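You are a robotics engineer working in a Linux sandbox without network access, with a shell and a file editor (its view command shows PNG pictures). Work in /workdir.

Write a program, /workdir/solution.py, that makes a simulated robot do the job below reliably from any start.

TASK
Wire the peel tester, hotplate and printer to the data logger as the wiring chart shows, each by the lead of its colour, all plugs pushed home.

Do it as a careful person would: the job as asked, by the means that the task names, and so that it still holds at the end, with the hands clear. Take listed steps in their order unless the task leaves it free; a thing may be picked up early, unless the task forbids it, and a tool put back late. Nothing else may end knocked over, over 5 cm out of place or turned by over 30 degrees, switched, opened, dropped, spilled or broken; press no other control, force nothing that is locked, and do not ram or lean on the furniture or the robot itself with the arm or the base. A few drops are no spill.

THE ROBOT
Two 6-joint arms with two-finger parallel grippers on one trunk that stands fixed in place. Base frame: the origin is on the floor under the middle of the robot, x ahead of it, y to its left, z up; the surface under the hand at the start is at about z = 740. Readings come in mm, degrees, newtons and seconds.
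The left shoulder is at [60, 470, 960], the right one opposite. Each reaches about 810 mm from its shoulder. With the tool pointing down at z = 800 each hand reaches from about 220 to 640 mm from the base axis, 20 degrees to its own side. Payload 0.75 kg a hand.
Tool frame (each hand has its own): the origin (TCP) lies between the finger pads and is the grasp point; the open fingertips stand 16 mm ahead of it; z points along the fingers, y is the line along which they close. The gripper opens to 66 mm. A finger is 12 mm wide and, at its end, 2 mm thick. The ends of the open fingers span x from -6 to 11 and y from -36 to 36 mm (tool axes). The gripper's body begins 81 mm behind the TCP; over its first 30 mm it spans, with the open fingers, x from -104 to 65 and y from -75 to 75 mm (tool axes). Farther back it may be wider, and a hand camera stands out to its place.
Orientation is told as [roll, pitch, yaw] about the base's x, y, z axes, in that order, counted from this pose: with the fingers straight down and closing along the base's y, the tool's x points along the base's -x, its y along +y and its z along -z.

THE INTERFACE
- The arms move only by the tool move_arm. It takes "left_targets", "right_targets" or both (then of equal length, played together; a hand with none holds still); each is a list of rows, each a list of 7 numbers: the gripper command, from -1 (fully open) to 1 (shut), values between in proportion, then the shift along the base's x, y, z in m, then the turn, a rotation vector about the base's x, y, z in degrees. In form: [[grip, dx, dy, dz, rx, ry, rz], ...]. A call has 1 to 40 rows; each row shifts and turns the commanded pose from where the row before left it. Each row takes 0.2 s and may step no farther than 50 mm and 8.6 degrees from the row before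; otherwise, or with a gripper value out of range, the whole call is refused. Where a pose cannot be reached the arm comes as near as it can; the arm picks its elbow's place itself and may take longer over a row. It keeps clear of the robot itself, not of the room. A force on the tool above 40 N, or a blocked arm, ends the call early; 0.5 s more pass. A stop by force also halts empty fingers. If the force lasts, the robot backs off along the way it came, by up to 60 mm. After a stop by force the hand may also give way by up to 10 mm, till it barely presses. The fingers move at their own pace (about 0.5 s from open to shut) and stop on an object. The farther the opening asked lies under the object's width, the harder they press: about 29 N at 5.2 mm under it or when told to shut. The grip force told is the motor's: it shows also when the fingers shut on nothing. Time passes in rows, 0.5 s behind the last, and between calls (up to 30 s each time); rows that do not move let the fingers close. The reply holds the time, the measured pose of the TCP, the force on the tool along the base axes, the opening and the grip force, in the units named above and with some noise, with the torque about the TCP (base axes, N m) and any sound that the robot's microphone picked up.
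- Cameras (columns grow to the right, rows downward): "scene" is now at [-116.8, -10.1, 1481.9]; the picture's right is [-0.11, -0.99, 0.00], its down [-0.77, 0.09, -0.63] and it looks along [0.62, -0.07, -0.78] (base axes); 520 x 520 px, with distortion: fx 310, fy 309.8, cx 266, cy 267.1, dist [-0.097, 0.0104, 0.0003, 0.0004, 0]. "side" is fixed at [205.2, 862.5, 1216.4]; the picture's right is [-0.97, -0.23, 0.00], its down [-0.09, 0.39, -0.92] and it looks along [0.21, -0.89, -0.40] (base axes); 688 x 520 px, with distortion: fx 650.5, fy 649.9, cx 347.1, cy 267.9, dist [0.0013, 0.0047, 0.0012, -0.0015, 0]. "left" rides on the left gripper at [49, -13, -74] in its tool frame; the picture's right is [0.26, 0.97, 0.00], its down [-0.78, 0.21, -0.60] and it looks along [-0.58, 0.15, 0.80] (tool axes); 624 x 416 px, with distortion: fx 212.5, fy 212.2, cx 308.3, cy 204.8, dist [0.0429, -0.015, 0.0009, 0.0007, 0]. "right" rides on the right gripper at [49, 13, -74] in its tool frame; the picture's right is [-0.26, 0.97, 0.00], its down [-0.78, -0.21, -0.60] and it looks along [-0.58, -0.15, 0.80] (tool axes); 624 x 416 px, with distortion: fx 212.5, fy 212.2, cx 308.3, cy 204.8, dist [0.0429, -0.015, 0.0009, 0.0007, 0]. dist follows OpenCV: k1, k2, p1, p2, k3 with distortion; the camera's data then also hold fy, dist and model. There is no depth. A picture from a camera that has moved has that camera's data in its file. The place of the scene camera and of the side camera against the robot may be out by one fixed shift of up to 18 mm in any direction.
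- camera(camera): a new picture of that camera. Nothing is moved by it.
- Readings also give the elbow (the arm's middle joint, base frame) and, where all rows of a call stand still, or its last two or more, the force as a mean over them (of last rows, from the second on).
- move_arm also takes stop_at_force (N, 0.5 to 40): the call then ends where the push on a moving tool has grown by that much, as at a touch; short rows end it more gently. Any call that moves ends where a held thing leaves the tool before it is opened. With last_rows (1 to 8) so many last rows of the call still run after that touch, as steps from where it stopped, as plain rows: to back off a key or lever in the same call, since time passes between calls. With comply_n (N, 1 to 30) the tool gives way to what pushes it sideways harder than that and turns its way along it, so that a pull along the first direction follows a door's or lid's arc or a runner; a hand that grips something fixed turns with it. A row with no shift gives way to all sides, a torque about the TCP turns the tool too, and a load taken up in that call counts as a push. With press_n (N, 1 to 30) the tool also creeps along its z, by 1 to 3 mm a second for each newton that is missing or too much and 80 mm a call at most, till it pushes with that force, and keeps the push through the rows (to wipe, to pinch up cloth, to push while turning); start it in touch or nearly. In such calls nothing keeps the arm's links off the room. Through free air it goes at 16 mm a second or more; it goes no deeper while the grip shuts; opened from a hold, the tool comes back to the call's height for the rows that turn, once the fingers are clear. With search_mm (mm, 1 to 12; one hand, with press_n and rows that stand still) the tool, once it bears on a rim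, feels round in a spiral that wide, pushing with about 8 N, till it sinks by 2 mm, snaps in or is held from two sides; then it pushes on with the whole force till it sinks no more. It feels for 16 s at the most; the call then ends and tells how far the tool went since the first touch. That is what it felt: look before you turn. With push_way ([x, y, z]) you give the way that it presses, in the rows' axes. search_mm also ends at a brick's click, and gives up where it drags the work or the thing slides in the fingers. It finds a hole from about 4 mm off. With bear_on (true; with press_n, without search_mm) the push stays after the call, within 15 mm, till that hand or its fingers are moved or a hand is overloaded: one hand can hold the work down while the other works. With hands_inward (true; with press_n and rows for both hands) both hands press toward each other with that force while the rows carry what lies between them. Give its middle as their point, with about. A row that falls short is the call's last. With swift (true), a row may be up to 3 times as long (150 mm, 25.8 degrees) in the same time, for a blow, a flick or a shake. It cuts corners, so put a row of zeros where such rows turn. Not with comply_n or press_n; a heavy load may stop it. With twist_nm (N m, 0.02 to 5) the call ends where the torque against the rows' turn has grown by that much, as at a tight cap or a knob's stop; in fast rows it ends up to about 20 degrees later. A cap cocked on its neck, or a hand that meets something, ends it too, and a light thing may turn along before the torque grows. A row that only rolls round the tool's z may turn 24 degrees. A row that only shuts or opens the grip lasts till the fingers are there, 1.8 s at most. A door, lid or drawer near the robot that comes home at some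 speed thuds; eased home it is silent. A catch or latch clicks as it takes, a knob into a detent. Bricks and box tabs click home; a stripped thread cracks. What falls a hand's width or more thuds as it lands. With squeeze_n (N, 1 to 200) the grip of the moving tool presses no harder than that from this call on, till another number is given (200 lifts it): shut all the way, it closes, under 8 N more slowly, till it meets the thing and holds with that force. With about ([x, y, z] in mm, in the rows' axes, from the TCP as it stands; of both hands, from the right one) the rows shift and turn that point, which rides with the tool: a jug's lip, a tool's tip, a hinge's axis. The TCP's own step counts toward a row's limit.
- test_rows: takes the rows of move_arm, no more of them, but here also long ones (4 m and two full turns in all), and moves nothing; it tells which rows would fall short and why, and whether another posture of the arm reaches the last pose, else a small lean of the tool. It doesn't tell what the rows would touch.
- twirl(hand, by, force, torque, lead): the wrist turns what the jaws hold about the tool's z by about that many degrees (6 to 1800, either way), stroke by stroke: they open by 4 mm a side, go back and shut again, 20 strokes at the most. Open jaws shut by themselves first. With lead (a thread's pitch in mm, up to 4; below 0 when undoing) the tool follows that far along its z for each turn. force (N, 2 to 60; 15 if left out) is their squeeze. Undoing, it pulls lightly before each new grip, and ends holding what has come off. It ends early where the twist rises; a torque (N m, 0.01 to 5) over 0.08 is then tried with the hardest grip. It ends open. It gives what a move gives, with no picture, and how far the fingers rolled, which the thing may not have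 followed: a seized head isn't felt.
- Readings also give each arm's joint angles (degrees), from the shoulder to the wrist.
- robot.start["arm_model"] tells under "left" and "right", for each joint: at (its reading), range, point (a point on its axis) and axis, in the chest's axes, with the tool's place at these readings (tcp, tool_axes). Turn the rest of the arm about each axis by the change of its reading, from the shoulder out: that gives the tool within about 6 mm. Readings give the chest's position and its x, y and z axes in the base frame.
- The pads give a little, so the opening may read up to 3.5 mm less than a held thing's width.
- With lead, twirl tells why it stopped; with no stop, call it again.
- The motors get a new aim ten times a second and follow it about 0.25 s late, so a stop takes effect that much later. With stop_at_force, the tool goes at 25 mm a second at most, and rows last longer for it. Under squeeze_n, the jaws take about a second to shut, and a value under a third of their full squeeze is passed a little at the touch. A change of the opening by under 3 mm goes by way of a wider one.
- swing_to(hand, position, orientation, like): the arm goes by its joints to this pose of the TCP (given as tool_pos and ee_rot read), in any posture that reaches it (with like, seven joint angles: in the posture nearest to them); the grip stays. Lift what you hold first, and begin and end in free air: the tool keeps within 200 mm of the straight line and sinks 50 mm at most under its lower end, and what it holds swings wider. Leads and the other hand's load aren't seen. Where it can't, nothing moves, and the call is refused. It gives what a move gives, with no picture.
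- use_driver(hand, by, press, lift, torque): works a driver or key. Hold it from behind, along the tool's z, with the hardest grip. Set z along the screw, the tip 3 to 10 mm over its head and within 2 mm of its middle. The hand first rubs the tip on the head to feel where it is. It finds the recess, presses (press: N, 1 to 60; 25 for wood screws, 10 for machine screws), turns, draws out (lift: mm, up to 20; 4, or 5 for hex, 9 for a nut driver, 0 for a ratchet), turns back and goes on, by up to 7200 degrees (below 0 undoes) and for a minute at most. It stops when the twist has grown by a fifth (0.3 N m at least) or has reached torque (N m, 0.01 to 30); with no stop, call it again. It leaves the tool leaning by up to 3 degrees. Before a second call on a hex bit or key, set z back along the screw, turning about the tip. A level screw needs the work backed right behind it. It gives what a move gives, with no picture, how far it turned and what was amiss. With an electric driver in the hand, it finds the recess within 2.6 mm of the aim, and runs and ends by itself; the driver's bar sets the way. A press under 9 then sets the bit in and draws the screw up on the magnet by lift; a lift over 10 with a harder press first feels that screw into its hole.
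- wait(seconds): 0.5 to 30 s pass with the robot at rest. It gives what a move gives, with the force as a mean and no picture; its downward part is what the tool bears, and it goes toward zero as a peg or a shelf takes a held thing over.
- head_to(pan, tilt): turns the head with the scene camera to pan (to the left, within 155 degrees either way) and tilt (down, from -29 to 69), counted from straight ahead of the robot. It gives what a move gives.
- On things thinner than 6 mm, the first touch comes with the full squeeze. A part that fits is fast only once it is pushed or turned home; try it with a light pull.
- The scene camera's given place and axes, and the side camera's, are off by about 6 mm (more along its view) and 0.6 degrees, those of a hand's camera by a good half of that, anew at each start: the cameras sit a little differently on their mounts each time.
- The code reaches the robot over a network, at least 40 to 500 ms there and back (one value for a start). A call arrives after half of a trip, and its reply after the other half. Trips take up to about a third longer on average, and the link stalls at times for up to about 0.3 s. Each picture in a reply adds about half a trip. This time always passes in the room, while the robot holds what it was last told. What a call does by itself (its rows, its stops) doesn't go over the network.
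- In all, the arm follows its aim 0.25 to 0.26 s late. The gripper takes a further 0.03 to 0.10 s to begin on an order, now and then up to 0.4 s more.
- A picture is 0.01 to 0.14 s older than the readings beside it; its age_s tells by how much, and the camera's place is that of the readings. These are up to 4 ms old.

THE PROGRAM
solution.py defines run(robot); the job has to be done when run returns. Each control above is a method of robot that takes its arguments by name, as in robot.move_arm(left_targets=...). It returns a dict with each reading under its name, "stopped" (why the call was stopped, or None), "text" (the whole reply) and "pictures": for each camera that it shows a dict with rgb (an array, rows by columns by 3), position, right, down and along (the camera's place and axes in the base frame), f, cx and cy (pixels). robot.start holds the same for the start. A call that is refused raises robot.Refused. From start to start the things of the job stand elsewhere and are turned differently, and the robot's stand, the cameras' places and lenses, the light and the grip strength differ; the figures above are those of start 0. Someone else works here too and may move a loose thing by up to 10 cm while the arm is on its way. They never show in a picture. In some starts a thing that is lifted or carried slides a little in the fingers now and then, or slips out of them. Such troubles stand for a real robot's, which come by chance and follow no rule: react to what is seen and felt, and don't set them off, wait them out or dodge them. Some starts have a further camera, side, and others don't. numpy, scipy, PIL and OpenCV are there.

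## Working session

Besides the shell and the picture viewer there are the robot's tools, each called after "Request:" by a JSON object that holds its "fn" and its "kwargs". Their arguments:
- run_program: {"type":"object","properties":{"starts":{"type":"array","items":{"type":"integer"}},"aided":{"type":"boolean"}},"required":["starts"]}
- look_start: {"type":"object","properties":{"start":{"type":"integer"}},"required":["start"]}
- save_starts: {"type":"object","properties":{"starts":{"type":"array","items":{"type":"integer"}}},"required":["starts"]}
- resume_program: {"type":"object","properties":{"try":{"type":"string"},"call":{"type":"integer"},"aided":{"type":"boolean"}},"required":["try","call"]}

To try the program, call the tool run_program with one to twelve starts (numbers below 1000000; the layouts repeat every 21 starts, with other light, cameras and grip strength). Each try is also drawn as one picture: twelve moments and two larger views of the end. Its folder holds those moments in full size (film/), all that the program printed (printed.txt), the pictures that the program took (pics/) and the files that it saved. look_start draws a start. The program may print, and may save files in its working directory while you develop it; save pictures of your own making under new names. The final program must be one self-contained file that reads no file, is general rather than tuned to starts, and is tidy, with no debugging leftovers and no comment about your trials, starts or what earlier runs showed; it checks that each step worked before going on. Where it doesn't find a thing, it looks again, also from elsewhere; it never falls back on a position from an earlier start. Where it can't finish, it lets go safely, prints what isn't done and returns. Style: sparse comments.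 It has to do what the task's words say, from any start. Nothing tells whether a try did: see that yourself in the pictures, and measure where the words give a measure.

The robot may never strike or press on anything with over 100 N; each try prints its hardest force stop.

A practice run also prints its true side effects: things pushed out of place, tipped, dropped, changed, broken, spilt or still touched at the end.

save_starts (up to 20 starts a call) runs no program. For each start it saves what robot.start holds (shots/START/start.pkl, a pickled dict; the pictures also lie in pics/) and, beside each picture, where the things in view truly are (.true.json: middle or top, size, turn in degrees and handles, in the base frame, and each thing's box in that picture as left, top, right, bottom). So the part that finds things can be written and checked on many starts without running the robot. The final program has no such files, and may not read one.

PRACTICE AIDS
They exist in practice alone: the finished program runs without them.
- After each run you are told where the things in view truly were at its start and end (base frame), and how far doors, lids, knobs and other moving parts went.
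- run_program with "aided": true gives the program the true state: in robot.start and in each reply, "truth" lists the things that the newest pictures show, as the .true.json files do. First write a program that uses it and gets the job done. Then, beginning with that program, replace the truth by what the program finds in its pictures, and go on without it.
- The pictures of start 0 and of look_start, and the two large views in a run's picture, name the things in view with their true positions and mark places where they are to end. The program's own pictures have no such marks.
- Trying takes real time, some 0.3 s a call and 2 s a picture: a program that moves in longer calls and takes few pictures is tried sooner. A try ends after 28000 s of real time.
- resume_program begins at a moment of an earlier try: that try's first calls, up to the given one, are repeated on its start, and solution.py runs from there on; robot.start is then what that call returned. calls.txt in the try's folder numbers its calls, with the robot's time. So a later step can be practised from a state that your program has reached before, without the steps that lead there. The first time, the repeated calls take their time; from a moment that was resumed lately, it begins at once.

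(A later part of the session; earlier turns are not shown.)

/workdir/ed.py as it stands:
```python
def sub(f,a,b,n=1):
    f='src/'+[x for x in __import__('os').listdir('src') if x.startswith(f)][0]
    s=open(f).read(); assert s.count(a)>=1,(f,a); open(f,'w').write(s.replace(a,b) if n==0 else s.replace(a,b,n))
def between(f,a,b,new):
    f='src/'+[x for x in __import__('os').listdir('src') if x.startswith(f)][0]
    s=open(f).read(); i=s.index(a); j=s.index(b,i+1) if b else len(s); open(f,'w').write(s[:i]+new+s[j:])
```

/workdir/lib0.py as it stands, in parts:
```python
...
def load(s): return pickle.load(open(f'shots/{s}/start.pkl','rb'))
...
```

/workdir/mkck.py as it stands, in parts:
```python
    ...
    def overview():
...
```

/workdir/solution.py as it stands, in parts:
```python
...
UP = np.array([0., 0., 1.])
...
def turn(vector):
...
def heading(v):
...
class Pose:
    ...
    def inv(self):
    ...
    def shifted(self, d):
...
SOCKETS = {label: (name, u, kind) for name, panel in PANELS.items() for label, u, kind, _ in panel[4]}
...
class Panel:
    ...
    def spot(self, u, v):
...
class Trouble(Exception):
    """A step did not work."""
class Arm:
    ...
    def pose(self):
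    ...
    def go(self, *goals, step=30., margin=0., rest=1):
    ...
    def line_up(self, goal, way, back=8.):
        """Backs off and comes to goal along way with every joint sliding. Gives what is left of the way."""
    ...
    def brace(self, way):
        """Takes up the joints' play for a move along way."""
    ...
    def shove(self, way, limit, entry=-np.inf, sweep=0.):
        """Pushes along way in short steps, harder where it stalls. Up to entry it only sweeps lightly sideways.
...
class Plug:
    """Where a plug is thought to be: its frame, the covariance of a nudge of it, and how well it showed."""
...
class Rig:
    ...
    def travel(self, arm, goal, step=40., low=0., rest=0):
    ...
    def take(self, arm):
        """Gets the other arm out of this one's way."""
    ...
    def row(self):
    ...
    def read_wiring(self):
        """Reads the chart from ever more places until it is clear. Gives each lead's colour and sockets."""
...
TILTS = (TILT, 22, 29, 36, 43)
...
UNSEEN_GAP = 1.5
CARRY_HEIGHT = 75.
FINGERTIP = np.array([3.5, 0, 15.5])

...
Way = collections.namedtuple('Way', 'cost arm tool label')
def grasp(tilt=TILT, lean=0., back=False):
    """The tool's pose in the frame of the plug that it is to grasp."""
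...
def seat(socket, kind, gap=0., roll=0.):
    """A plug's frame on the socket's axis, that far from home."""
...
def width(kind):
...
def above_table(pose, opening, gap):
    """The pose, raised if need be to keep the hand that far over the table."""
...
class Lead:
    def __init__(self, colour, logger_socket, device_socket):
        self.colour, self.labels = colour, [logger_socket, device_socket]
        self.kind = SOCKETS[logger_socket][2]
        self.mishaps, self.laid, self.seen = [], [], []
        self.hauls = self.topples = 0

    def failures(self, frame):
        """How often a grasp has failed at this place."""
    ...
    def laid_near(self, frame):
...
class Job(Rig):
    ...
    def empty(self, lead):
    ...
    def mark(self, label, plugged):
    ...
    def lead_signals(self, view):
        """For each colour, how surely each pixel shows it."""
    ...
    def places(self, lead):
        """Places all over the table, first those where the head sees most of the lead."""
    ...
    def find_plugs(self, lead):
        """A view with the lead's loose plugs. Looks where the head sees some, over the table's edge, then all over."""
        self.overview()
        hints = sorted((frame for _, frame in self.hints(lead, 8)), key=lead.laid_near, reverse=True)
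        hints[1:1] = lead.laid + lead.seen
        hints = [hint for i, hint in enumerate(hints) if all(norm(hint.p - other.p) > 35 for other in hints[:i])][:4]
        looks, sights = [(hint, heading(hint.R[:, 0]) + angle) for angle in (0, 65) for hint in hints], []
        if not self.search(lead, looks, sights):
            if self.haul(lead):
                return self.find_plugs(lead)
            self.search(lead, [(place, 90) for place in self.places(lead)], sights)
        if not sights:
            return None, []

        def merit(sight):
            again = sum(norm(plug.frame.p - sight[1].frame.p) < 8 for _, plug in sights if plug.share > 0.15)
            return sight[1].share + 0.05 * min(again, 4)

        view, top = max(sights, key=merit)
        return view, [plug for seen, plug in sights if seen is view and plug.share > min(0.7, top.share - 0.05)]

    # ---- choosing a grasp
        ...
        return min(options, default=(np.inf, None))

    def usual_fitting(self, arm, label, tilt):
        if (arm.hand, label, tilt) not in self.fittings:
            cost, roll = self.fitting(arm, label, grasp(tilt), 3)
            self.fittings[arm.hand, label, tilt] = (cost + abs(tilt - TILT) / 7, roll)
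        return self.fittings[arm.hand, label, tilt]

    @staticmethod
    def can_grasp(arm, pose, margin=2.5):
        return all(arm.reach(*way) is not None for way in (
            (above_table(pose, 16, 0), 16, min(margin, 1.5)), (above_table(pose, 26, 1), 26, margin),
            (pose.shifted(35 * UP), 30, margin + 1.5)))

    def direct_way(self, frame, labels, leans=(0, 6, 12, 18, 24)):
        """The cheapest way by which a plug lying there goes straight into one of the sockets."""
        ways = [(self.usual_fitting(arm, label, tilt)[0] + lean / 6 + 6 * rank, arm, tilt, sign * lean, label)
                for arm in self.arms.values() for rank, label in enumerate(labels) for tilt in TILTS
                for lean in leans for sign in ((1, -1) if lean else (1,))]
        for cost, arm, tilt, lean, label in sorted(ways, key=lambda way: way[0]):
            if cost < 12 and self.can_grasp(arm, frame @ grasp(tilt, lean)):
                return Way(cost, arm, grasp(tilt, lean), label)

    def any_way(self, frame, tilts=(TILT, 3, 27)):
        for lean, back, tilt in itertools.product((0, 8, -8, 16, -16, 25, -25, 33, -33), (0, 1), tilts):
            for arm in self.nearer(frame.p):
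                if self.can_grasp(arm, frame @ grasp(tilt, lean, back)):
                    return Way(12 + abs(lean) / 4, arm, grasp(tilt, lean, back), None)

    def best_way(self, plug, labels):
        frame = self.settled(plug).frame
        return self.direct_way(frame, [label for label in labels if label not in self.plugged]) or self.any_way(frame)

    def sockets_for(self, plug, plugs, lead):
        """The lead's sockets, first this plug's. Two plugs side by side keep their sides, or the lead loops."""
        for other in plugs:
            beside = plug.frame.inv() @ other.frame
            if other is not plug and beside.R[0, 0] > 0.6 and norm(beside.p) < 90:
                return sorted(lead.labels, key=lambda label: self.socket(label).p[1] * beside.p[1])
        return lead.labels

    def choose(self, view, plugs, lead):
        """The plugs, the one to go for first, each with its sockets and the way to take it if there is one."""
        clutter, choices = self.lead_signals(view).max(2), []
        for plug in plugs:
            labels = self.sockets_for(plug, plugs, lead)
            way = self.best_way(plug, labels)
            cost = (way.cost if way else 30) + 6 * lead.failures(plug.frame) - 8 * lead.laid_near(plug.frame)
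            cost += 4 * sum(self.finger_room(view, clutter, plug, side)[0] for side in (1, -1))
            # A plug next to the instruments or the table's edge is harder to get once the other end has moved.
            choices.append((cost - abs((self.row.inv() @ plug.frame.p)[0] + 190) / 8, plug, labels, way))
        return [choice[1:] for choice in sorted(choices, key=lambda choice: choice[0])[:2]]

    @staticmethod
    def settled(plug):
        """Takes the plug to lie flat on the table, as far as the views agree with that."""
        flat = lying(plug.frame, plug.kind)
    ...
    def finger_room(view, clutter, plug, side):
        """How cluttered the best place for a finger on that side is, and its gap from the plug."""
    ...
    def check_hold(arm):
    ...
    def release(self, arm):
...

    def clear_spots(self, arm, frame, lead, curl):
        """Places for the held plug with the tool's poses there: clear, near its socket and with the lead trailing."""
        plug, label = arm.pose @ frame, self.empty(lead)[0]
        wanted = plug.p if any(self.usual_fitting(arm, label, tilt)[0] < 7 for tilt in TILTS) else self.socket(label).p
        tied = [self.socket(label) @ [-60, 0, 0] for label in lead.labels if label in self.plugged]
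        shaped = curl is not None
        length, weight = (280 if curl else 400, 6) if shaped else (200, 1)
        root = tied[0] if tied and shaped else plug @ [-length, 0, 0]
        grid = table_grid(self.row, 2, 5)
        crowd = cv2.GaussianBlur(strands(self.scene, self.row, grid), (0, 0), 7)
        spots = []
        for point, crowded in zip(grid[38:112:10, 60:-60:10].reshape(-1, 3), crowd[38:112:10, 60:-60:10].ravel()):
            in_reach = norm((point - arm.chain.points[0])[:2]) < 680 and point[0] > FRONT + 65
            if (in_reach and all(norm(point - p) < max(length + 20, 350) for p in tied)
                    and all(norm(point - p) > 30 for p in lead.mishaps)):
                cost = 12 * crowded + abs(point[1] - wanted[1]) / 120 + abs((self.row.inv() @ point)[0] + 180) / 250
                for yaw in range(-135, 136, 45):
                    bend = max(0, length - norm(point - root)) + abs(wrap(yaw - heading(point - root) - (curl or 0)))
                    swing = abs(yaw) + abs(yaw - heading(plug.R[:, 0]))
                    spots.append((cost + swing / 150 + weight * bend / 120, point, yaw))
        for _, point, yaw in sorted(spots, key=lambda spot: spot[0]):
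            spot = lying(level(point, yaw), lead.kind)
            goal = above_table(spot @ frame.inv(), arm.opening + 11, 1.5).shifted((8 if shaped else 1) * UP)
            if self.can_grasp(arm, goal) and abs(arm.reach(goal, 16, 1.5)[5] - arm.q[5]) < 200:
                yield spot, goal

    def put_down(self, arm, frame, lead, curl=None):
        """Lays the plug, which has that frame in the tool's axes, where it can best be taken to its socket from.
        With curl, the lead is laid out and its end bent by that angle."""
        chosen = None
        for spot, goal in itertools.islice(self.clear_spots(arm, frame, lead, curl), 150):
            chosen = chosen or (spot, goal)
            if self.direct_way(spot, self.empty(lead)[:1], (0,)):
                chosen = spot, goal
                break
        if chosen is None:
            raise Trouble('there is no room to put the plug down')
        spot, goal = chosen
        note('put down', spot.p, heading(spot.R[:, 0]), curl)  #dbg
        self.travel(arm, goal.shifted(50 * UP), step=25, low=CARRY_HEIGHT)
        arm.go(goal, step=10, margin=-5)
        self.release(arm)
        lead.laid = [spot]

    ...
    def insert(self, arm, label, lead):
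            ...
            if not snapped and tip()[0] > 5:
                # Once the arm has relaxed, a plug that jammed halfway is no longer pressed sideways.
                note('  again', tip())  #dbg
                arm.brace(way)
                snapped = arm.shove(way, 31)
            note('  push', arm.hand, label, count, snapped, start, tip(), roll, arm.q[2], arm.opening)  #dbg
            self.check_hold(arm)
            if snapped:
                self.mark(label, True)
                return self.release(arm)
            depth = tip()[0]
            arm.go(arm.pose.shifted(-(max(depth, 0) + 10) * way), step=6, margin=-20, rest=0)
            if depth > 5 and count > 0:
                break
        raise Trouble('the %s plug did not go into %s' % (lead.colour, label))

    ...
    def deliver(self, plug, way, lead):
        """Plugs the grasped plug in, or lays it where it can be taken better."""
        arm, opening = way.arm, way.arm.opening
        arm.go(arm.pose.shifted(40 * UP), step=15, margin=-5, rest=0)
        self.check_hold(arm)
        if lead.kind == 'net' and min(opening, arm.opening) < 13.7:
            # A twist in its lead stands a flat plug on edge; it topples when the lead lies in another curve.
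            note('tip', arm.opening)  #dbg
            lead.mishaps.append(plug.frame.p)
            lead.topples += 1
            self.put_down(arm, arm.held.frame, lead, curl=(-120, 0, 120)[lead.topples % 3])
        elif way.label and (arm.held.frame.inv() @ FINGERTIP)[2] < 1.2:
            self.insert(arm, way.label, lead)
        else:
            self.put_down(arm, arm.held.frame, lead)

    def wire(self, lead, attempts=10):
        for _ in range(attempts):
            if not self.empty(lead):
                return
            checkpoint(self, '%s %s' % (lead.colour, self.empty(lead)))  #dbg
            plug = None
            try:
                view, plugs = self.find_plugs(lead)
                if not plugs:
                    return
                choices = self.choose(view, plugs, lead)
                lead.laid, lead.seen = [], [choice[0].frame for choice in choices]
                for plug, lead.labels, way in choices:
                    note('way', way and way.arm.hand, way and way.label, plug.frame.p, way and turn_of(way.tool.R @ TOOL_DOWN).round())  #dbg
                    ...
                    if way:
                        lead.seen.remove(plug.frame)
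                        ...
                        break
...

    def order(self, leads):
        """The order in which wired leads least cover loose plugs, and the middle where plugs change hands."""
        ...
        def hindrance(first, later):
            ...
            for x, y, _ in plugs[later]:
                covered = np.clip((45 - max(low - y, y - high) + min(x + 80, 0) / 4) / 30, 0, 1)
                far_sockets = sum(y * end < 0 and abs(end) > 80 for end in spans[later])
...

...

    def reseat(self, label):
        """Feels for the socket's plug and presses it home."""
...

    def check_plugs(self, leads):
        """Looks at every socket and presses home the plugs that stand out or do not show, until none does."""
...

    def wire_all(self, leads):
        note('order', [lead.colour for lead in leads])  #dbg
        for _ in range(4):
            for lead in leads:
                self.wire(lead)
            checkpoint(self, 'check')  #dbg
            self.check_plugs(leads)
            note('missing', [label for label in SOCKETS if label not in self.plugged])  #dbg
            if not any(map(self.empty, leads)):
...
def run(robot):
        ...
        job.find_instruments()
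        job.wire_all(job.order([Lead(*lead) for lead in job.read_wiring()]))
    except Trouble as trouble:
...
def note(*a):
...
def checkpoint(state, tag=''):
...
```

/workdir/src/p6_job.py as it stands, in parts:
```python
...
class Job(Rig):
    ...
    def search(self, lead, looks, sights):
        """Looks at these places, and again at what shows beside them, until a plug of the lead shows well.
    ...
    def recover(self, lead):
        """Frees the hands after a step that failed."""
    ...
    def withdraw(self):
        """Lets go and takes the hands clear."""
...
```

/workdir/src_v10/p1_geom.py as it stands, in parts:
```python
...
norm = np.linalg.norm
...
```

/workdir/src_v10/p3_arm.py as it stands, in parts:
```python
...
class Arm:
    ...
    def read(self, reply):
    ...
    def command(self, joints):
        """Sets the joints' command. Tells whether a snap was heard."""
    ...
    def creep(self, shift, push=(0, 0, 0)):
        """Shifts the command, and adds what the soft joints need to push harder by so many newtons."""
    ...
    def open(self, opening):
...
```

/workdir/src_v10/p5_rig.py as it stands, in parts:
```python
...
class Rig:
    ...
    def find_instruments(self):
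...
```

View /workdir/v/a.png

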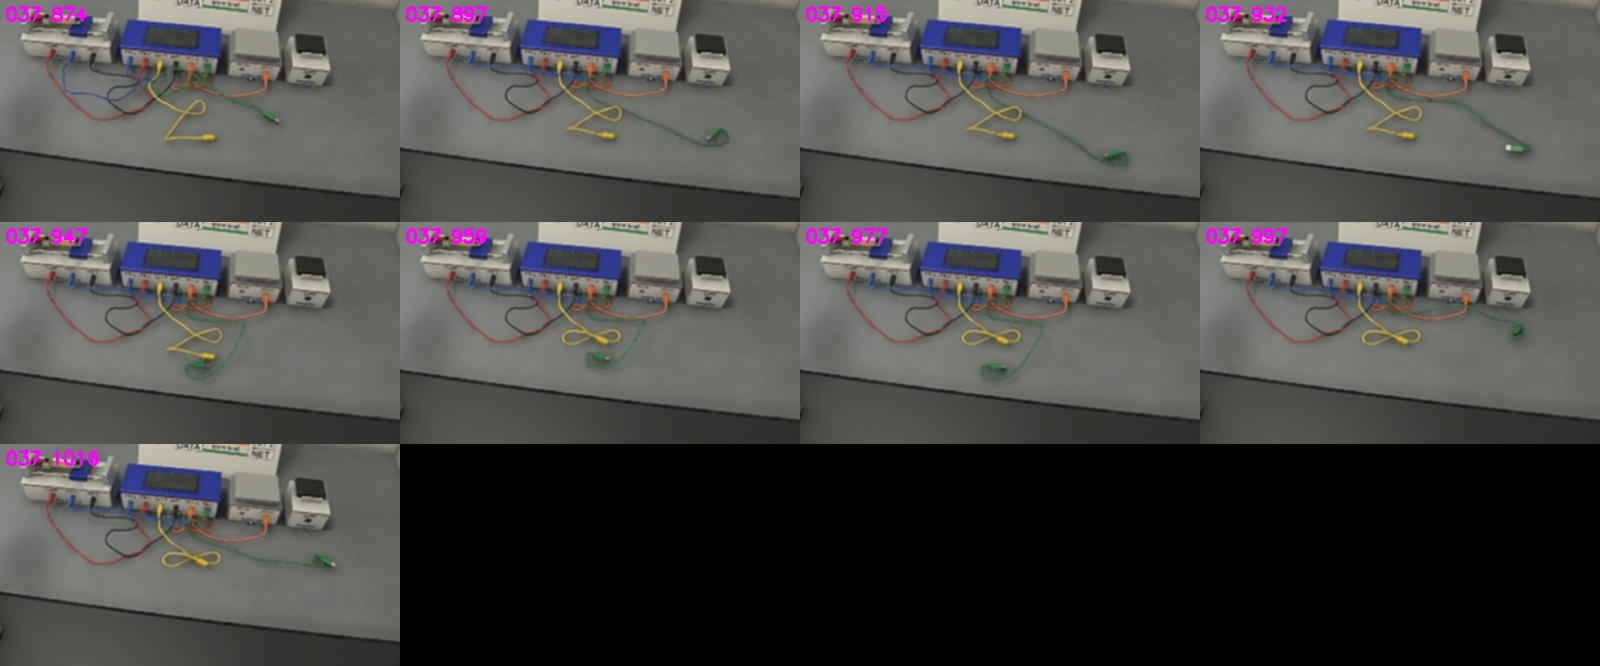

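```bash
cd /workdir && cat > q2.py <<'E'
import re,glob,sys,collections,numpy as np
res=collections.defaultdict(list)
for f in sorted(sum((glob.glob('runs/%s*/log.txt'%p) for p in sys.argv[1:]),[])):
    L=open(f).read().replace('array(','').replace('np.float64(','').splitlines()
    cur=None; info={}
    for l in L:
        m=re.match(r'\[\d+\] +(\S+) ?(.*)',l)
        if not m: continue
        k,t=m.groups()
        if k=='checkpoint' and t.split()[0] not in('insert',):
            cur=t.split()[0]; d=info.setdefault(cur,dict(n=0,pair=None,first=None,sock=None,hand=0,pin=0)); d['n']+=1
        elif k=='plugs' and d['n']==1:
            ps=re.findall(r'\(\[([^\]]*)\]\), \[([^\]]*)\]\), ([-\d.]+)',t)
            ps=[(np.array(a.split(','),float),np.array(b.split(','),float)) for a,b,c in ps if float(c)>0.6]
            if len(ps)>=2: d['pair']=ps[:2]
        elif k=='way':
            if d['n']==1: d['first']=np.array(re.search(r'\[(.*?)\]',t)[1].split(),float)
        elif k=='pinch': d['pin']+=1
        elif k=='push' and 'True' in t and not d['sock']: d['sock']=re.match(r'\w+ ([A-Z]+(?: \d(?= \d))?)',t)[1]
    for c,d in info.items():
        if c=='check' or d['first'] is None: continue
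        if d['pair'] is None: key='?'
        else:
            a,b=sorted(d['pair'],key=lambda p:np.linalg.norm(p[0]-d['first']))
            key=('F' if a[0][0]>b[0][0] else 'N')+('<' if a[1][2]>0 else '>')
        res[c,key,str(d['sock'])].append('%d%s'%(d['n'],'p'*min(d['pin'],1)))
for k in sorted(res): print(*k,':',' '.join(res[k]))
E
python3 q2.py 025 026 031 033 034
```

```text
black ? MOTOR : 2 21p 2 3p 3 4 3 3p 3p 2 3 2 2 4 2 4p 2
black ? OUT 1 : 2 2 3p 2 4p 2 2
black F< MOTOR : 5p 2 2 3 3p
black F< OUT 1 : 2 2 9p 2 2 2
black N< MOTOR : 26p 2 10p 5p 2 2 7p
black N> OUT 1 : 5p
blue ? CH 1 : 3 3 6p 3p 3 3 5p 3 4p 3p 2 4 4 4 3 2 4 4p 3 5p 6p 3p 3
blue ? TRAVEL : 5p 3 3 3
blue F> CH 1 : 6p 4 3p
blue F> TRAVEL : 3
blue N> CH 1 : 6p 7p 4 7p 4 5 3p 3 3 4 3 3
green ? DATA : 2 2 7p 2 3 6p
green ? NET : 2 3 3 2 2 2 2 2 2 7p 2 2 2 5p 2 2
green F> DATA : 2 6p 4p 3p 8p
green F> NET : 2 2 2 2 2 2 2 2
green N> DATA : 3p 2 3p 2 15p 2 3p
green N> NET : 22p
orange ? HEATER : 2 3p 3 2 3 3 3 3p 2 2 2 2 3p 3
orange ? OUT 2 : 7p 2 2 2 2 4p 2 3p 12p 2 2 2 3 2
orange F> HEATER : 2 2
orange F> OUT 2 : 3p 2 2 3 2 2
orange N> HEATER : 5p 2 11p 2 4p
orange N> OUT 2 : 2 8p
red ? CH 2 : 2 3p 2 2 2 2 3p 7p 2 2 2 2 2 3p 2 2 2 2 2 2
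red ? LOAD : 2 6p 2
red F< CH 2 : 2 3p 2 2 2 2 2 2 2 2 7p 2 2
red F< LOAD : 2 2 3
red N< CH 2 : 4p 3
red N< LOAD : 3 2
yellow ? CH 3 : 3p 3 3 4p 3 3 3 4p 4p 5 4p 3 3 6p 5p 4p 7p 3 3 3 4 3 4 3
yellow F< CH 3 : 3 6p 4p
yellow N< CH 3 : 4p 4p 3 3 3 3 3 5p 3 3 3 2 3 4p 3 3
```

```bash
cd /workdir && for r in 034_start244 034_start248 034_start250; do ./lg $r | grep -A3 "checkpoint [a-z]* \[.*,.*\]" | grep -v "^--\|above\|room\|down" | cut -c1-200 | head -22; done
```

```text
[47] checkpoint black ['OUT 1', 'MOTOR']
[50] plugs [460. 298. 747.] [([464. , 301.8, 745. ], [-4., -2., 93.], np.float32(1.21)), ([503.9, 304.6, 745.2], [ 0., 3., 92.], 1.09))]
[50] way left MOTOR [464. 301.78 744.96] [ 0. -15. 0.]
[127] checkpoint red ['CH 2', 'LOAD']
[131] plugs [397. 259. 747.] [([396.7, 259.2, 746. ], [-7., -0., 91.], 0.96)), ([354.9, 240.9, 745.3], [ -6., -5., 110.], 0.6))]
[131] way left CH 2 [396.73 259.15 745.96] [ 0. -22. 0.]
[208] checkpoint blue ['CH 1', 'TRAVEL']
[212] plugs [ 267. -349. 747.] [([ 268. , -348.8, 746.1], [ 1., -5., -114.], np.float32(1.03)), ([ 309.6, -344.6, 745.8], [ 3., -4., -118.], 0.97))]
[212] way right None [ 268.02 -348.77 746.11] [ 0. -15. 0.]
[226] checkpoint blue ['CH 1', 'TRAVEL']
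[230] plugs [310. -51. 747.] [([308.5, -49.7, 746.3], [ 6., -2., -45.], np.float32(1.03))]
[230] way left CH 1 [308.52 -49.67 746.29] [ 0. -22. 0.]
[316] checkpoint yellow ['CH 3', 'PROBE']
[320] plugs [377. 371. 747.] [([377.7, 371.3, 747. ], [-7., -2., 72.], np.float32(1.03)), ([414.5, 347.3, 746.2], [-5., -1., 82.], 0.9))]
[320] way left CH 3 [377.73 371.26 746.98] [ 0. -36. 0.]
[532] checkpoint orange ['OUT 2', 'HEATER']
[536] plugs [ 493. -382. 747.] [([ 460.4, -360.1, 746.7], [ 3., -3., -121.], np.float32(1.03)), ([ 495.1, -381. , 746.2], [ 3., -1., -120.], np.float32(1.03))]
[536] way right HEATER [ 460.38 -360.1 746.67] [ 6. -15. -1.]
[600] checkpoint green ['NET', 'DATA']
[604] plugs [ 375. -295. 747.] [([ 376.3, -294.7, 748.8], [ -0., -0., -102.], 0.76)), ([ 396.6, -293.8, 748.4], [ -0., 1., -96.], 0.69)), ([ 396.3, -279.6, 746.1], [ 2., -1., 124.], 0.29))]
[606] plugs [ 424. -113. 747.] [([ 378.8, -295.1, 746. ], [ 0., 0., -101.], 0.52)), ([ 398.9, -293.8, 746.1], [ -1., -0., -98.], 0.46))]
[608] plugs [430. -59. 747.] []
[45] checkpoint yellow ['CH 3', 'PROBE']
[48] plugs [247. 222. 747.] [([249.9, 222.9, 745.9], [ 3., 10., 98.], np.float32(1.03)), ([210.7, 219.6, 746. ], [ -6., -1., 100.], 0.97))]
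[48] way left CH 3 [249.95 222.88 745.85] [ 6. -22. -1.]
[215] checkpoint black ['OUT 1', 'MOTOR']
[219] plugs [386. 228. 747.] [([428.6, 215.1, 745.5], [-1., -0., 69.], 1.1)), ([388.3, 230.1, 747.3], [-1., 3., 64.], 1.01)), ([366. , 173.9, 746.8], [ 3., -7., -109.], 0.29))]
[219] way left MOTOR [388.31 230.11 747.25] [ 0. -15. 0.]
[365] checkpoint blue ['CH 1', 'TRAVEL']
[369] plugs [ 290. -427. 747.] [([ 290. , -425.8, 747. ], [ 6., -1., -88.], np.float32(1.03)), ([ 329.9, -425.2, 746.1], [ 9., -2., -86.], 0.74))]
[369] way right None [ 329.86 -425.19 746.15] [ 0. -15. 0.]
[381] checkpoint blue ['TRAVEL', 'CH 1']
[385] plugs [356. 72. 747.] [([355. , 74. , 747.1], [-10., 0., 35.], np.float32(1.03))]
[385] way left TRAVEL [355.01 74.05 747.08] [ 0. -15. 0.]
[464] checkpoint red ['CH 2', 'LOAD']
[468] plugs [392. 358. 747.] [([390.2, 354.8, 747.1], [-8., -2., 65.], 1.02)), ([431.2, 339.8, 746.6], [-6., -0., 64.], 0.91))]
[468] way left CH 2 [431.15 339.79 746.62] [ 0. -29. 0.]
[536] checkpoint orange ['OUT 2', 'HEATER']
[540] plugs [ 399. -266. 747.] [([ 399.7, -262.9, 745.5], [ 3., 0., -94.], np.float32(1.03)), ([ 359.6, -258.9, 745.9], [ 3., -3., -96.], np.float32(1.03))]
[540] way right OUT 2 [ 399.73 -262.9 745.47] [ 0. -22. 0.]
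[597] checkpoint green ['NET', 'DATA']
[601] plugs [ 389. -380. 747.] [([ 387.4, -380.5, 748.3], [ -2., -5., -125.], np.float32(1.03)), ([ 421. , -403.5, 747.2], [ -0., -8., -126.], 0.93))]
[601] way right DATA [ 387.36 -380.52 748.3 ] [ 0. -15. 0.]
[47] checkpoint yellow ['CH 3', 'PROBE']
[50] plugs [319. 259. 747.] [([317.8, 258.4, 746.7], [-7., -3., 94.], np.float32(1.03)), ([278.4, 254.8, 747.2], [-3., -6., 95.], 0.61))]
[50] way left CH 3 [317.81 258.37 746.69] [ 0. -22. 0.]
[161] checkpoint blue ['CH 1', 'TRAVEL']
[165] plugs [ 281. -344. 747.] [([ 280. , -341.1, 746. ], [ 3., -4., -80.], np.float32(1.03)), ([ 319.1, -333.8, 746.1], [ 5., -3., -79.], 0.99))]
[165] way right None [ 280.04 -341.09 746.02] [ 0. -15. 0.]
[177] checkpoint blue ['CH 1', 'TRAVEL']
[181] plugs [337. 101. 747.] [([335.4, 100.5, 746.2], [-7., 0., 53.], np.float32(1.03))]
[181] way left CH 1 [335.45 100.48 746.21] [ 0. -22. 0.]
[245] checkpoint black ['OUT 1', 'MOTOR']
[249] plugs [457. 377. 747.] [([459.8, 380.9, 745.3], [-1., 1., 97.], np.float32(1.21)), ([499.9, 386.4, 745.1], [ 2., 3., 96.], 1.03)), ([454.9, 339.8, 745.8], [ -2., -1., -96.], 0.34)), ([499.9, 269
[249] way left MOTOR [459.84 380.89 745.32] [ -6. -15. 1.]
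[346] checkpoint orange ['OUT 2', 'HEATER']
[350] plugs [ 500. -326. 747.] [([ 501.9, -324.6, 745.4], [ 3., -1., -105.], np.float32(1.03)), ([ 462.9, -313.5, 745.8], [ 3., -3., -106.], np.float32(1.03))]
[350] way right HEATER [ 462.9 -313.52 745.85] [ 6. -15. -1.]
[431] checkpoint green ['NET', 'DATA']
[435] plugs [ 378. -230. 747.] [([ 375.5, -230.6, 748.5], [ -1., -5., -96.], np.float32(1.03)), ([ 414.9, -233.3, 747.7], [ 3., -3., -89.], 0.95))]
[435] way right NET [ 414.87 -233.26 747.69] [ 0. -22. 0.]
[498] checkpoint red ['CH 2', 'LOAD']
[502] plugs [363. 334. 747.] [([362. , 332.1, 746.1], [ -8., -8., 122.], np.float32(1.03)), ([397.9, 353.9, 745.9], [ 1., 6., 121.], 0.93))]
[502] way left CH 2 [397.9 353.91 745.91] [ 0. -22. 0.]
```

```bash
cd /workdir && sed -i "s/.replace('np.float64(','')/.replace('np.float64(','').replace('np.float32(','')/" q2.py && sed -i 's/s\/np.float64(\/\/g;/s\/np.float..(\/\/g;/' lg && python3 q2.py 025 026 031 033 034; ./lg 034_start248 | sed -n '/checkpoint yellow/,/checkpoint black/p' | grep "checkpoint\|plugs\|way\|room\|put" | head -12 | cut -c1-150; python3 - <<'E'
import json,glob
for f in sorted(glob.glob('shots/*/pics/000_scene.true.json'))[:3]:
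    print(f,str(json.load(open(f)))[:300])
E
ls shots | tr '\n' ' '
```

```text
black ? MOTOR : 2 21p 3p 2
black ? OUT 1 : 2 2 2
black F< MOTOR : 5p 2 2 3 3p 4p
black F< OUT 1 : 2 2 9p 2 2 3p 2 4p 2 2
black N< MOTOR : 26p 2 10p 5p 2 2 3 2 4 3 3p 3p 3 2 7p 2 4 2 2
black N> OUT 1 : 5p
blue ? CH 1 : 3 3 3p 2 4 4p
blue F> CH 1 : 6p 4 3p
blue F> TRAVEL : 3 5p 3 3 3
blue N> CH 1 : 6p 7p 4 7p 4 5 3p 3 3 4 3 6p 3 3 5p 3 4p 3 3p 4 4 3 2 4 3 5p 6p 3p 3
green ? DATA : 2 7p
green ? NET : 2 3 2 2 2 2 5p
green F> DATA : 2 6p 4p 3p 8p 6p
green F> NET : 2 2 2 2 2 2 2 3 2 2 2 2 2 2 2 2
green N> DATA : 3p 2 3p 2 15p 2 2 2 3p 3
green N> NET : 22p 7p
orange ? OUT 2 : 7p 2 4p 12p
orange F> HEATER : 2 2
orange F> OUT 2 : 3p 2 2 3 2 2 2 2 2 2 3p 2 2 2 3 2
orange N> HEATER : 5p 2 11p 2 4p 2 3p 3 2 3 3 3 3p 2 2 2 2 3p 3
orange N> OUT 2 : 2 8p
red ? CH 2 : 2 2 2 3p 7p 3p
red ? LOAD : 6p
red F< CH 2 : 2 3p 2 2 2 2 2 2 2 2 3p 2 2 2 7p 2 2 2 2 2 2 2 2 2 2 2 2
red F< LOAD : 2 2 3
red N< CH 2 : 4p 3
red N< LOAD : 3 2 2 2
yellow ? CH 3 : 3p 3
yellow F< CH 3 : 3 6p 4p 7p 3
yellow N< CH 3 : 4p 4p 3 3 3 3 3 5p 3 3 3 2 3 3 4p 3 3 3 4p 4p 4p 3 5 4p 3 3 6p 3 5p 4p 3 3 4 3 4 3
[45] checkpoint yellow ['CH 3', 'PROBE']
[48] plugs [247. 222. 747.] [([249.9, 222.9, 745.9], [ 3., 10., 98.], 1.03)), ([210.7, 219.6, 746. ], [ -6., -1., 100.], 0.97))]
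[48] way left CH 3 [249.95 222.88 745.85] [ 6. -22. -1.]
[51] room 0 [0. 0.] 7 7
[61] checkpoint insert CH 3
[81] checkpoint yellow ['PROBE']
[85] plugs [343. 2. 747.] []
[87] plugs [211. 220. 746.] [([209.8, 219.3, 745.9], [ 1., 6., 97.], 1.03))]
[87] way left None [209.82 219.32 745.91] [ 33. -15. -4.]
[90] room 176 [0.4 0. ] 0.50 7
[104] checkpoint yellow ['PROBE']
[108] plugs [343. 2. 747.] [([444.4, -15. , 744.8], [ 1., 3., 180.], 0.06))]
shots/0/pics/000_scene.true.json {'time_s': 0.0, 'things': [{'name': 'red lead', 'centre': [424.0, 189.0, 743.0], 'corners': [[362.0, 300.0, 746.0], [447.0, 81.0, 742.0], [480.0, 92.0, 742.0], [401.0, 314.0, 747.0]], 'top_z': 747.0, 'box': [135, 268, 217, 309]}, {'name': 'red plug', 'centre': [358.0, 323.0, 746.0], 'size': [12.0, 1
shots/1/pics/000_scene.true.json {'time_s': 0.0, 'things': [{'name': 'red lead', 'centre': [470.0, 255.0, 744.0], 'corners': [[445.0, 377.0, 746.0], [447.0, 156.0, 743.0], [500.0, 159.0, 742.0], [485.0, 380.0, 746.0]], 'top_z': 747.0, 'box': [160, 250, 225, 271]}, {'name': 'red plug', 'centre': [444.0, 401.0, 746.0], 'size': [12.0,
shots/10/pics/000_scene.true.json {'time_s': 0.0, 'things': [{'name': 'red lead', 'centre': [486.0, 279.0, 743.0], 'corners': [[436.0, 389.0, 746.0], [484.0, 171.0, 746.0], [527.0, 182.0, 744.0], [471.0, 409.0, 746.0]], 'top_z': 746.0, 'box': [163, 278, 238, 297]}, {'name': 'red plug', 'centre': [424.0, 409.0, 746.0], 'size': [12.0,
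0 1 10 11 12 13 14 15 16 17 18 19 2 20 21 212 22 23 24 25 295 3 314 4 5 6 7 8 9 
```

```bash
cd /workdir && for f in runs/02[6-9]*/log.txt runs/03[0-4]*/log.txt; do if grep -q "\] tip" $f; then echo -n "$f: "; sed -n '/\] tip/,$p' $f | grep "\] tip\|put down.* -\?\(120\|0\)$\|push .* \(DATA\|NET\) . True" | sed 's/.*put down.* \(-\?[0-9]*\)$/c\1/; s/.*tip /t/; s/.*push.*/IN/' | tr '\n' ' '; echo; fi; done; python3 - <<'E'
import pickle,glob,numpy as np
ch=[]
for d in sorted(glob.glob('runs/03[134]*')):
    C=pickle.load(open(d+'/calls.pkl','rb')); last={}
    for n,c in C.items():
        if c[0]!='move_arm': continue
        h='left' if 'left_targets' in c[1] else 'right'; f=np.array(c[2][h+'_contact_force']); rows=np.array(c[1][h+'_targets'])
        L=np.linalg.norm(rows[:,1:4],axis=1).sum()*1000
        if L>60 and h in last: ch.append(np.linalg.norm(f-last[h]))
        hd=str(c[2].get('heard'))
        if 'pop' in hd or c[2].get('stopped'): print(d[5:],n,round(L),c[2][h+'_opening'],f.round(),hd[:30],str(c[2].get('stopped'))[25:75])
        last[h]=f
print(len(ch),np.percentile(ch,[50,90,99,99.9]))
E
```

```text
runs/034_start245/log.txt: t11.80 c0 t12.20 c120 t11.90 c-120 t12.30 c0 IN 
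031_start210 57 0 10.6 [-1. -0. 10.] None and): the force on the tool passed its limit at 46
031_start213 419 90 4.2 [ 5.  0. -2.] None nd): the arm was blocked; the commanded pose is no
031_start221 215 0 25.3 [-3.  0.  9.] None and): the force on the tool passed its limit at 40
033_start239 822 0 14.7 [-1. -0.  2.] None and): the force on the tool passed its limit at 40
034_start245 377 52 11.8 [ 2.  5. -1.] None and): the arm was blocked; the commanded pose is n
034_start247 319 223 0.0 [-1. -8. -0.] None and): the arm was blocked; the commanded pose is n
034_start247 1177 169 1.8 [2. 2. 1.] pop 
034_start251 504 31 10.8 [ 5.  4. -2.] pop 
034_start251 543 49 2.2 [ 8.  0. -4.] None nd): the arm was blocked; the commanded pose is no
034_start251 548 257 18.2 [ 11.  -4. -12.] None nd): the force on the tool passed its limit at 40 
034_start251 550 57 33.8 [  7.  -3. -12.] None nd): the force on the tool passed its limit at 40 
034_start251 551 218 34.5 [  6.  -6. -10.] None nd): the force on the tool passed its limit at 41 
034_start251 553 57 47.8 [ 20.  -3. -29.] pop 
034_start251 554 189 45.6 [ 4.  1. -1.] pop 
034_start252 429 6 10.8 [-2.  4.  5.] None nd): the force on the tool passed its limit at 40 
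034_start255 90 0 10.7 [ 2. -2.  3.] None nd): the force on the tool passed its limit at 40 
4430 [ 4.80520551  9.02795628 13.46984774 23.18994813]
```

```bash
cd /workdir && cat > edit15.py <<'E'
from ed import *
F='p6'
sub(F,"self.hauls = self.topples = 0","self.hauls = self.topples = self.setbacks = 0")
sub(F,"""            self.search(lead, [(place, 90) for place in self.places(lead)], sights)
""","""            if not self.search(lead, [(place, 90) for place in self.places(lead)], sights):
                lead.setbacks += 3 if sights else PATIENCE
""")
sub(F,"""        return view, [plug for seen, plug in sights if seen is view and plug.share > min(0.7, top.share - 0.05)]
""","""        least = min(0.55 if len(self.empty(lead)) > 1 else 0.7, top.share - 0.05)
        return view, [plug for seen, plug in sights if seen is view and plug.share > least][:2]
""")
sub(F,"CARRY_HEIGHT = 75.\n","PATIENCE = 8  # attempts at a lead's second plug before the lead is laid out anew\nCARRY_HEIGHT = 75.\n")
between(F,"    def direct_way(","    def any_way(",'''    def direct_way(self, frame, label, leans=(0, 6, 12, 18, 24)):
        """The cheapest way by which a plug lying there goes straight into the socket."""
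        ways = [(self.usual_fitting(arm, label, tilt)[0] + lean / 6, arm, tilt, sign * lean)
                for arm in self.arms.values() for tilt in TILTS
                for lean in leans for sign in ((1, -1) if lean else (1,))]
        for cost, arm, tilt, lean in sorted(ways, key=lambda way: way[0]):
            if cost < 12 and self.can_grasp(arm, frame @ grasp(tilt, lean)):
                return Way(cost, arm, grasp(tilt, lean), label)

''')
between(F,"    def best_way(","    @staticmethod\n    def settled",'''    def best_way(self, plug, labels):
        frame, label = self.settled(plug).frame, min(labels, key=self.plugged.__contains__)
        return self.direct_way(frame, label) or self.any_way(frame)

    def sockets_for(self, plug, plugs, lead):
        """The lead's sockets, first this plug's, and whether it has to pass over the other plug to get there.
        Two plugs side by side keep their sides and do not pass over each other, or the lead twists and coils."""
        for other in plugs:
            beside = plug.frame.inv() @ other.frame
            if other is not plug and beside.R[0, 0] > 0.4 and norm(beside.p) < 120 and len(self.empty(lead)) > 1:
                labels = sorted(lead.labels, key=lambda label: self.socket(label).p[1] * beside.p[1])
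                return labels, plug.frame.R[:, 1] @ self.row.R[:, 0] * beside.p[1] > 0
        return lead.labels, False

    def choose(self, view, plugs, lead):
        """The plugs, the one to go for first, each with its sockets and the way to take it if there is one."""
        clutter, choices = self.lead_signals(view).max(2), []
        for plug in plugs:
            labels, passes = self.sockets_for(plug, plugs, lead)
            way = self.best_way(plug, labels)
            cost = (way.cost if way else 35) + 6 * lead.failures(plug.frame) - 8 * lead.laid_near(plug.frame)
            cost += 4 * sum(self.finger_room(view, clutter, plug, side)[0] for side in (1, -1))
            cost += 20 * (passes and not lead.laid_near(plug.frame)) + 40 * max(0, 0.7 - plug.share)
            choices.append((cost, plug, labels, way))
        return [choice[1:] for choice in sorted(choices, key=lambda choice: choice[0])]

''')
sub(F,"def clear_spots(self, arm, frame, lead, curl):","def clear_spots(self, arm, frame, lead, curl=None, roll=0, root=None):")
sub(F,'''        """Places for the held plug with the tool's poses there: clear, near its socket and with the lead trailing."""
''','''        """Places for the held plug with the tool's poses there: clear, near its socket and with the lead trailing.
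        With curl, the lead is laid out from root, its end bent by that angle and the plug tipped over by roll."""
''')
sub(F,"""        root = tied[0] if tied and shaped else plug @ [-length, 0, 0]
""","""        if root is None:
            root = tied[0] if tied and shaped else plug @ [-length, 0, 0]
""")
sub(F,"""            goal = above_table(spot @ frame.inv(), arm.opening + 11, 1.5).shifted((8 if shaped else 1) * UP)
""","""            goal = above_table(spot @ Pose(R=turn([roll, 0, 0])) @ frame.inv(), arm.opening + 11, 1.5)
            goal = goal.shifted((4 if shaped else 1) * UP)
""")
between(F,"    def put_down(","        chosen = None",'''    def put_down(self, arm, frame, lead, **shape):
        """Lays the plug, which has that frame in the tool's axes, where it can best be taken to its socket from."""
''')
sub(F,"self.clear_spots(arm, frame, lead, curl)","self.clear_spots(arm, frame, lead, **shape)")
sub(F,"self.direct_way(spot, self.empty(lead)[:1], (0,))","self.direct_way(spot, self.empty(lead)[0], (0,))")
sub(F,"heading(spot.R[:, 0]), curl)  #dbg","heading(spot.R[:, 0]), shape)  #dbg")
sub(F,"""                self.mark(label, True)
                return self.release(arm)
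""","""                self.mark(label, True)
                lead.setbacks = 0
                return self.release(arm)
""")
sub(F,"""            # A twist in its lead stands a flat plug on edge; it topples when the lead lies in another curve.
""","""            # A twist in its lead stands a flat plug on edge. It is tipped either way, with the lead in another curve.
""")
sub(F,"""            self.put_down(arm, arm.held.frame, lead, curl=(-120, 0, 120)[lead.topples % 3])
""","""            curl, roll = TOPPLES[lead.topples % len(TOPPLES)]
            self.put_down(arm, arm.held.frame, lead, curl=curl, roll=roll)
""")
sub(F,"PATIENCE = 8","# Bends of the lead and rolls with which a flat plug that stands on edge is laid down in turn.\nTOPPLES = ((-120, 0), (30, 38), (-30, -38), (0, 38), (0, -38), (120, 0))\nPATIENCE = 8")
sub(F,"""    def wire(self, lead, attempts=10):
""",'''    def start_over(self, lead):
        """Unplugs the lead and lays it out by that end, which draws out and untwists the loose end."""
        lead.labels = sorted(lead.labels, key=self.plugged.__contains__)
        lead.setbacks, lead.mishaps = 0, []
        label = lead.labels[1]
        arm, socket = self.feel_for(label), self.socket(label)
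        note('start over', label, arm.opening)  #dbg
        if label not in self.plugged:
            return self.release(arm)
        frame = arm.pose.inv() @ seat(socket, lead.kind)
        arm.go(arm.pose.shifted(-28 * socket.R[:, 0]), step=3, margin=-20)
        arm.held = Plug(lead.kind, frame, np.ones(6))
        self.check_hold(arm)
        self.mark(label, False)
        self.put_down(arm, frame, lead, curl=0, root=arm.pose.p)

    def wire(self, lead, attempts=12):
''')
sub(F,"""                view, plugs = self.find_plugs(lead)
                if not plugs:
""","""                if lead.setbacks >= PATIENCE and len(self.empty(lead)) == 1:
                    self.start_over(lead)
                lead.setbacks += 1
                view, plugs = self.find_plugs(lead)
                if not plugs:
""")
sub(F,"covered = np.clip((45 - max(low - y, y - high) + min(x + 80, 0) / 4) / 30, 0, 1)","covered = np.clip((np.interp(x, (-320, -100, -50), (-15, 40, 70)) - max(low - y, y - high)) / 30, 0, 1)")
between(F,"    def reseat(","    def check_plugs(",'''    def feel_for(self, label):
        """Shuts the fingers where the socket's plug should be and notes whether it is there. Gives the arm."""
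        kind = SOCKETS[label][2]
        self.mark(label, False)
        (_, roll), arm, tilt = min(((self.usual_fitting(arm, label, tilt), arm, tilt) for arm in self.arms.values()
                                    for tilt in TILTS), key=lambda way: way[0][0])
        there = True
        try:
            if roll is None:
                raise Trouble('%s is out of reach' % label)
            goal = seat(self.socket(label), kind, 2, roll) @ grasp(tilt).shifted(-UP)
            self.take(arm)
            arm.asked_opening = 24.
            self.travel(arm, goal.shifted(-40 * goal.R[:, 2]), low=CARRY_HEIGHT)
            arm.go(goal.shifted(-11 * goal.R[:, 2]), step=12, margin=-2)
            miss = arm.line_up(goal, goal.R[:, 2], 11)
            note('  reseat', label, arm.hand, tilt, roll, miss, arm.force)  #dbg
            if norm(miss) > 6:
                raise Trouble('something is in the way of the fingers')
            arm.open(0)
            there = arm.opening > width(kind) - 3.5
        finally:
            self.mark(label, there)
        return arm

    def reseat(self, label):
        """Presses the socket's plug home."""
        arm, way = self.feel_for(label), self.socket(label).R[:, 0]
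        start = arm.pose.p  #dbg
        if label in self.plugged:
            arm.brace(way)
            arm.shove(way, 25)
        note('  reseated', arm.opening, arm.pose.p - start)  #dbg
        self.release(arm)

''')
between(F,"    def wire_all(","            checkpoint(self, 'check')",'''    def wire_all(self, leads):
        for _ in range(4):
            waiting = list(filter(self.empty, leads))
            while waiting:
                first, *waiting = self.order(waiting)
                note('order', [lead.colour for lead in [first] + waiting])  #dbg
                self.wire(first)
''')
sub('p7',"job.wire_all(job.order([Lead(*lead) for lead in job.read_wiring()]))","job.wire_all([Lead(*lead) for lead in job.read_wiring()])")
E
python3 edit15.py && python3 build.py final && awk 'length>120' solution.py
```

```text
1863 lines
```

```bash
cd /workdir && python3 - <<'E'
from ed import *
sub('p6',"""                return labels, plug.frame.R[:, 1] @ self.row.R[:, 0] * beside.p[1] > 0
""","""                return labels, (plug.frame.inv() @ self.socket(labels[0]) @ [400, 0, 0])[1] * beside.p[1] > 0
""")
E
cat > e13.py <<'E'
def main(robot, job=None):
    global CAP
    CAP = 900
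    job = Job(robot)
    job.find_instruments()
    job.leads = [Lead(*lead) for lead in job.read_wiring()]
    waiting = job.leads
    while waiting:
        first, *waiting = job.order(waiting)
        note('order', [lead.colour for lead in [first] + waiting])
        job.wire(first)
    print('first round', robot.n, 'missing', [l for l in SOCKETS if l not in job.plugged])
    note('missing', [l for l in SOCKETS if l not in job.plugged])
    rng = np.random.default_rng(int(abs(robot.start['left_tool_pos'][0] * 10)))
    lead = job.leads[rng.integers(6)]; label = lead.labels[rng.integers(2)]
    if job.empty(lead): return
    try:
        arm = job.feel_for(label); way = job.socket(label).R[:, 0]; fs = []
        arm.brace(-way); p0 = arm.pose.p
        for k in range(14):
            arm.creep(-1 * way, -3 * way); fs.append(round(arm.force @ way))
            if (p0 - arm.pose.p) @ way > 9: break
        print('stress', label, 'pull', fs)
        arm.command(arm.q)
        arm.go(arm.pose.shifted(-20 * way), step=5, margin=-20)
        job.mark(label, False); job.release(arm)
    except Trouble as t:
        print(t); job.recover(lead)
    lead.setbacks = PATIENCE
    job.wire(lead)
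    job.withdraw(); job.overview()
    print('missing', [l for l in SOCKETS if l not in job.plugged])
E
python3 build.py e13.py
```

```text
1998 lines
```

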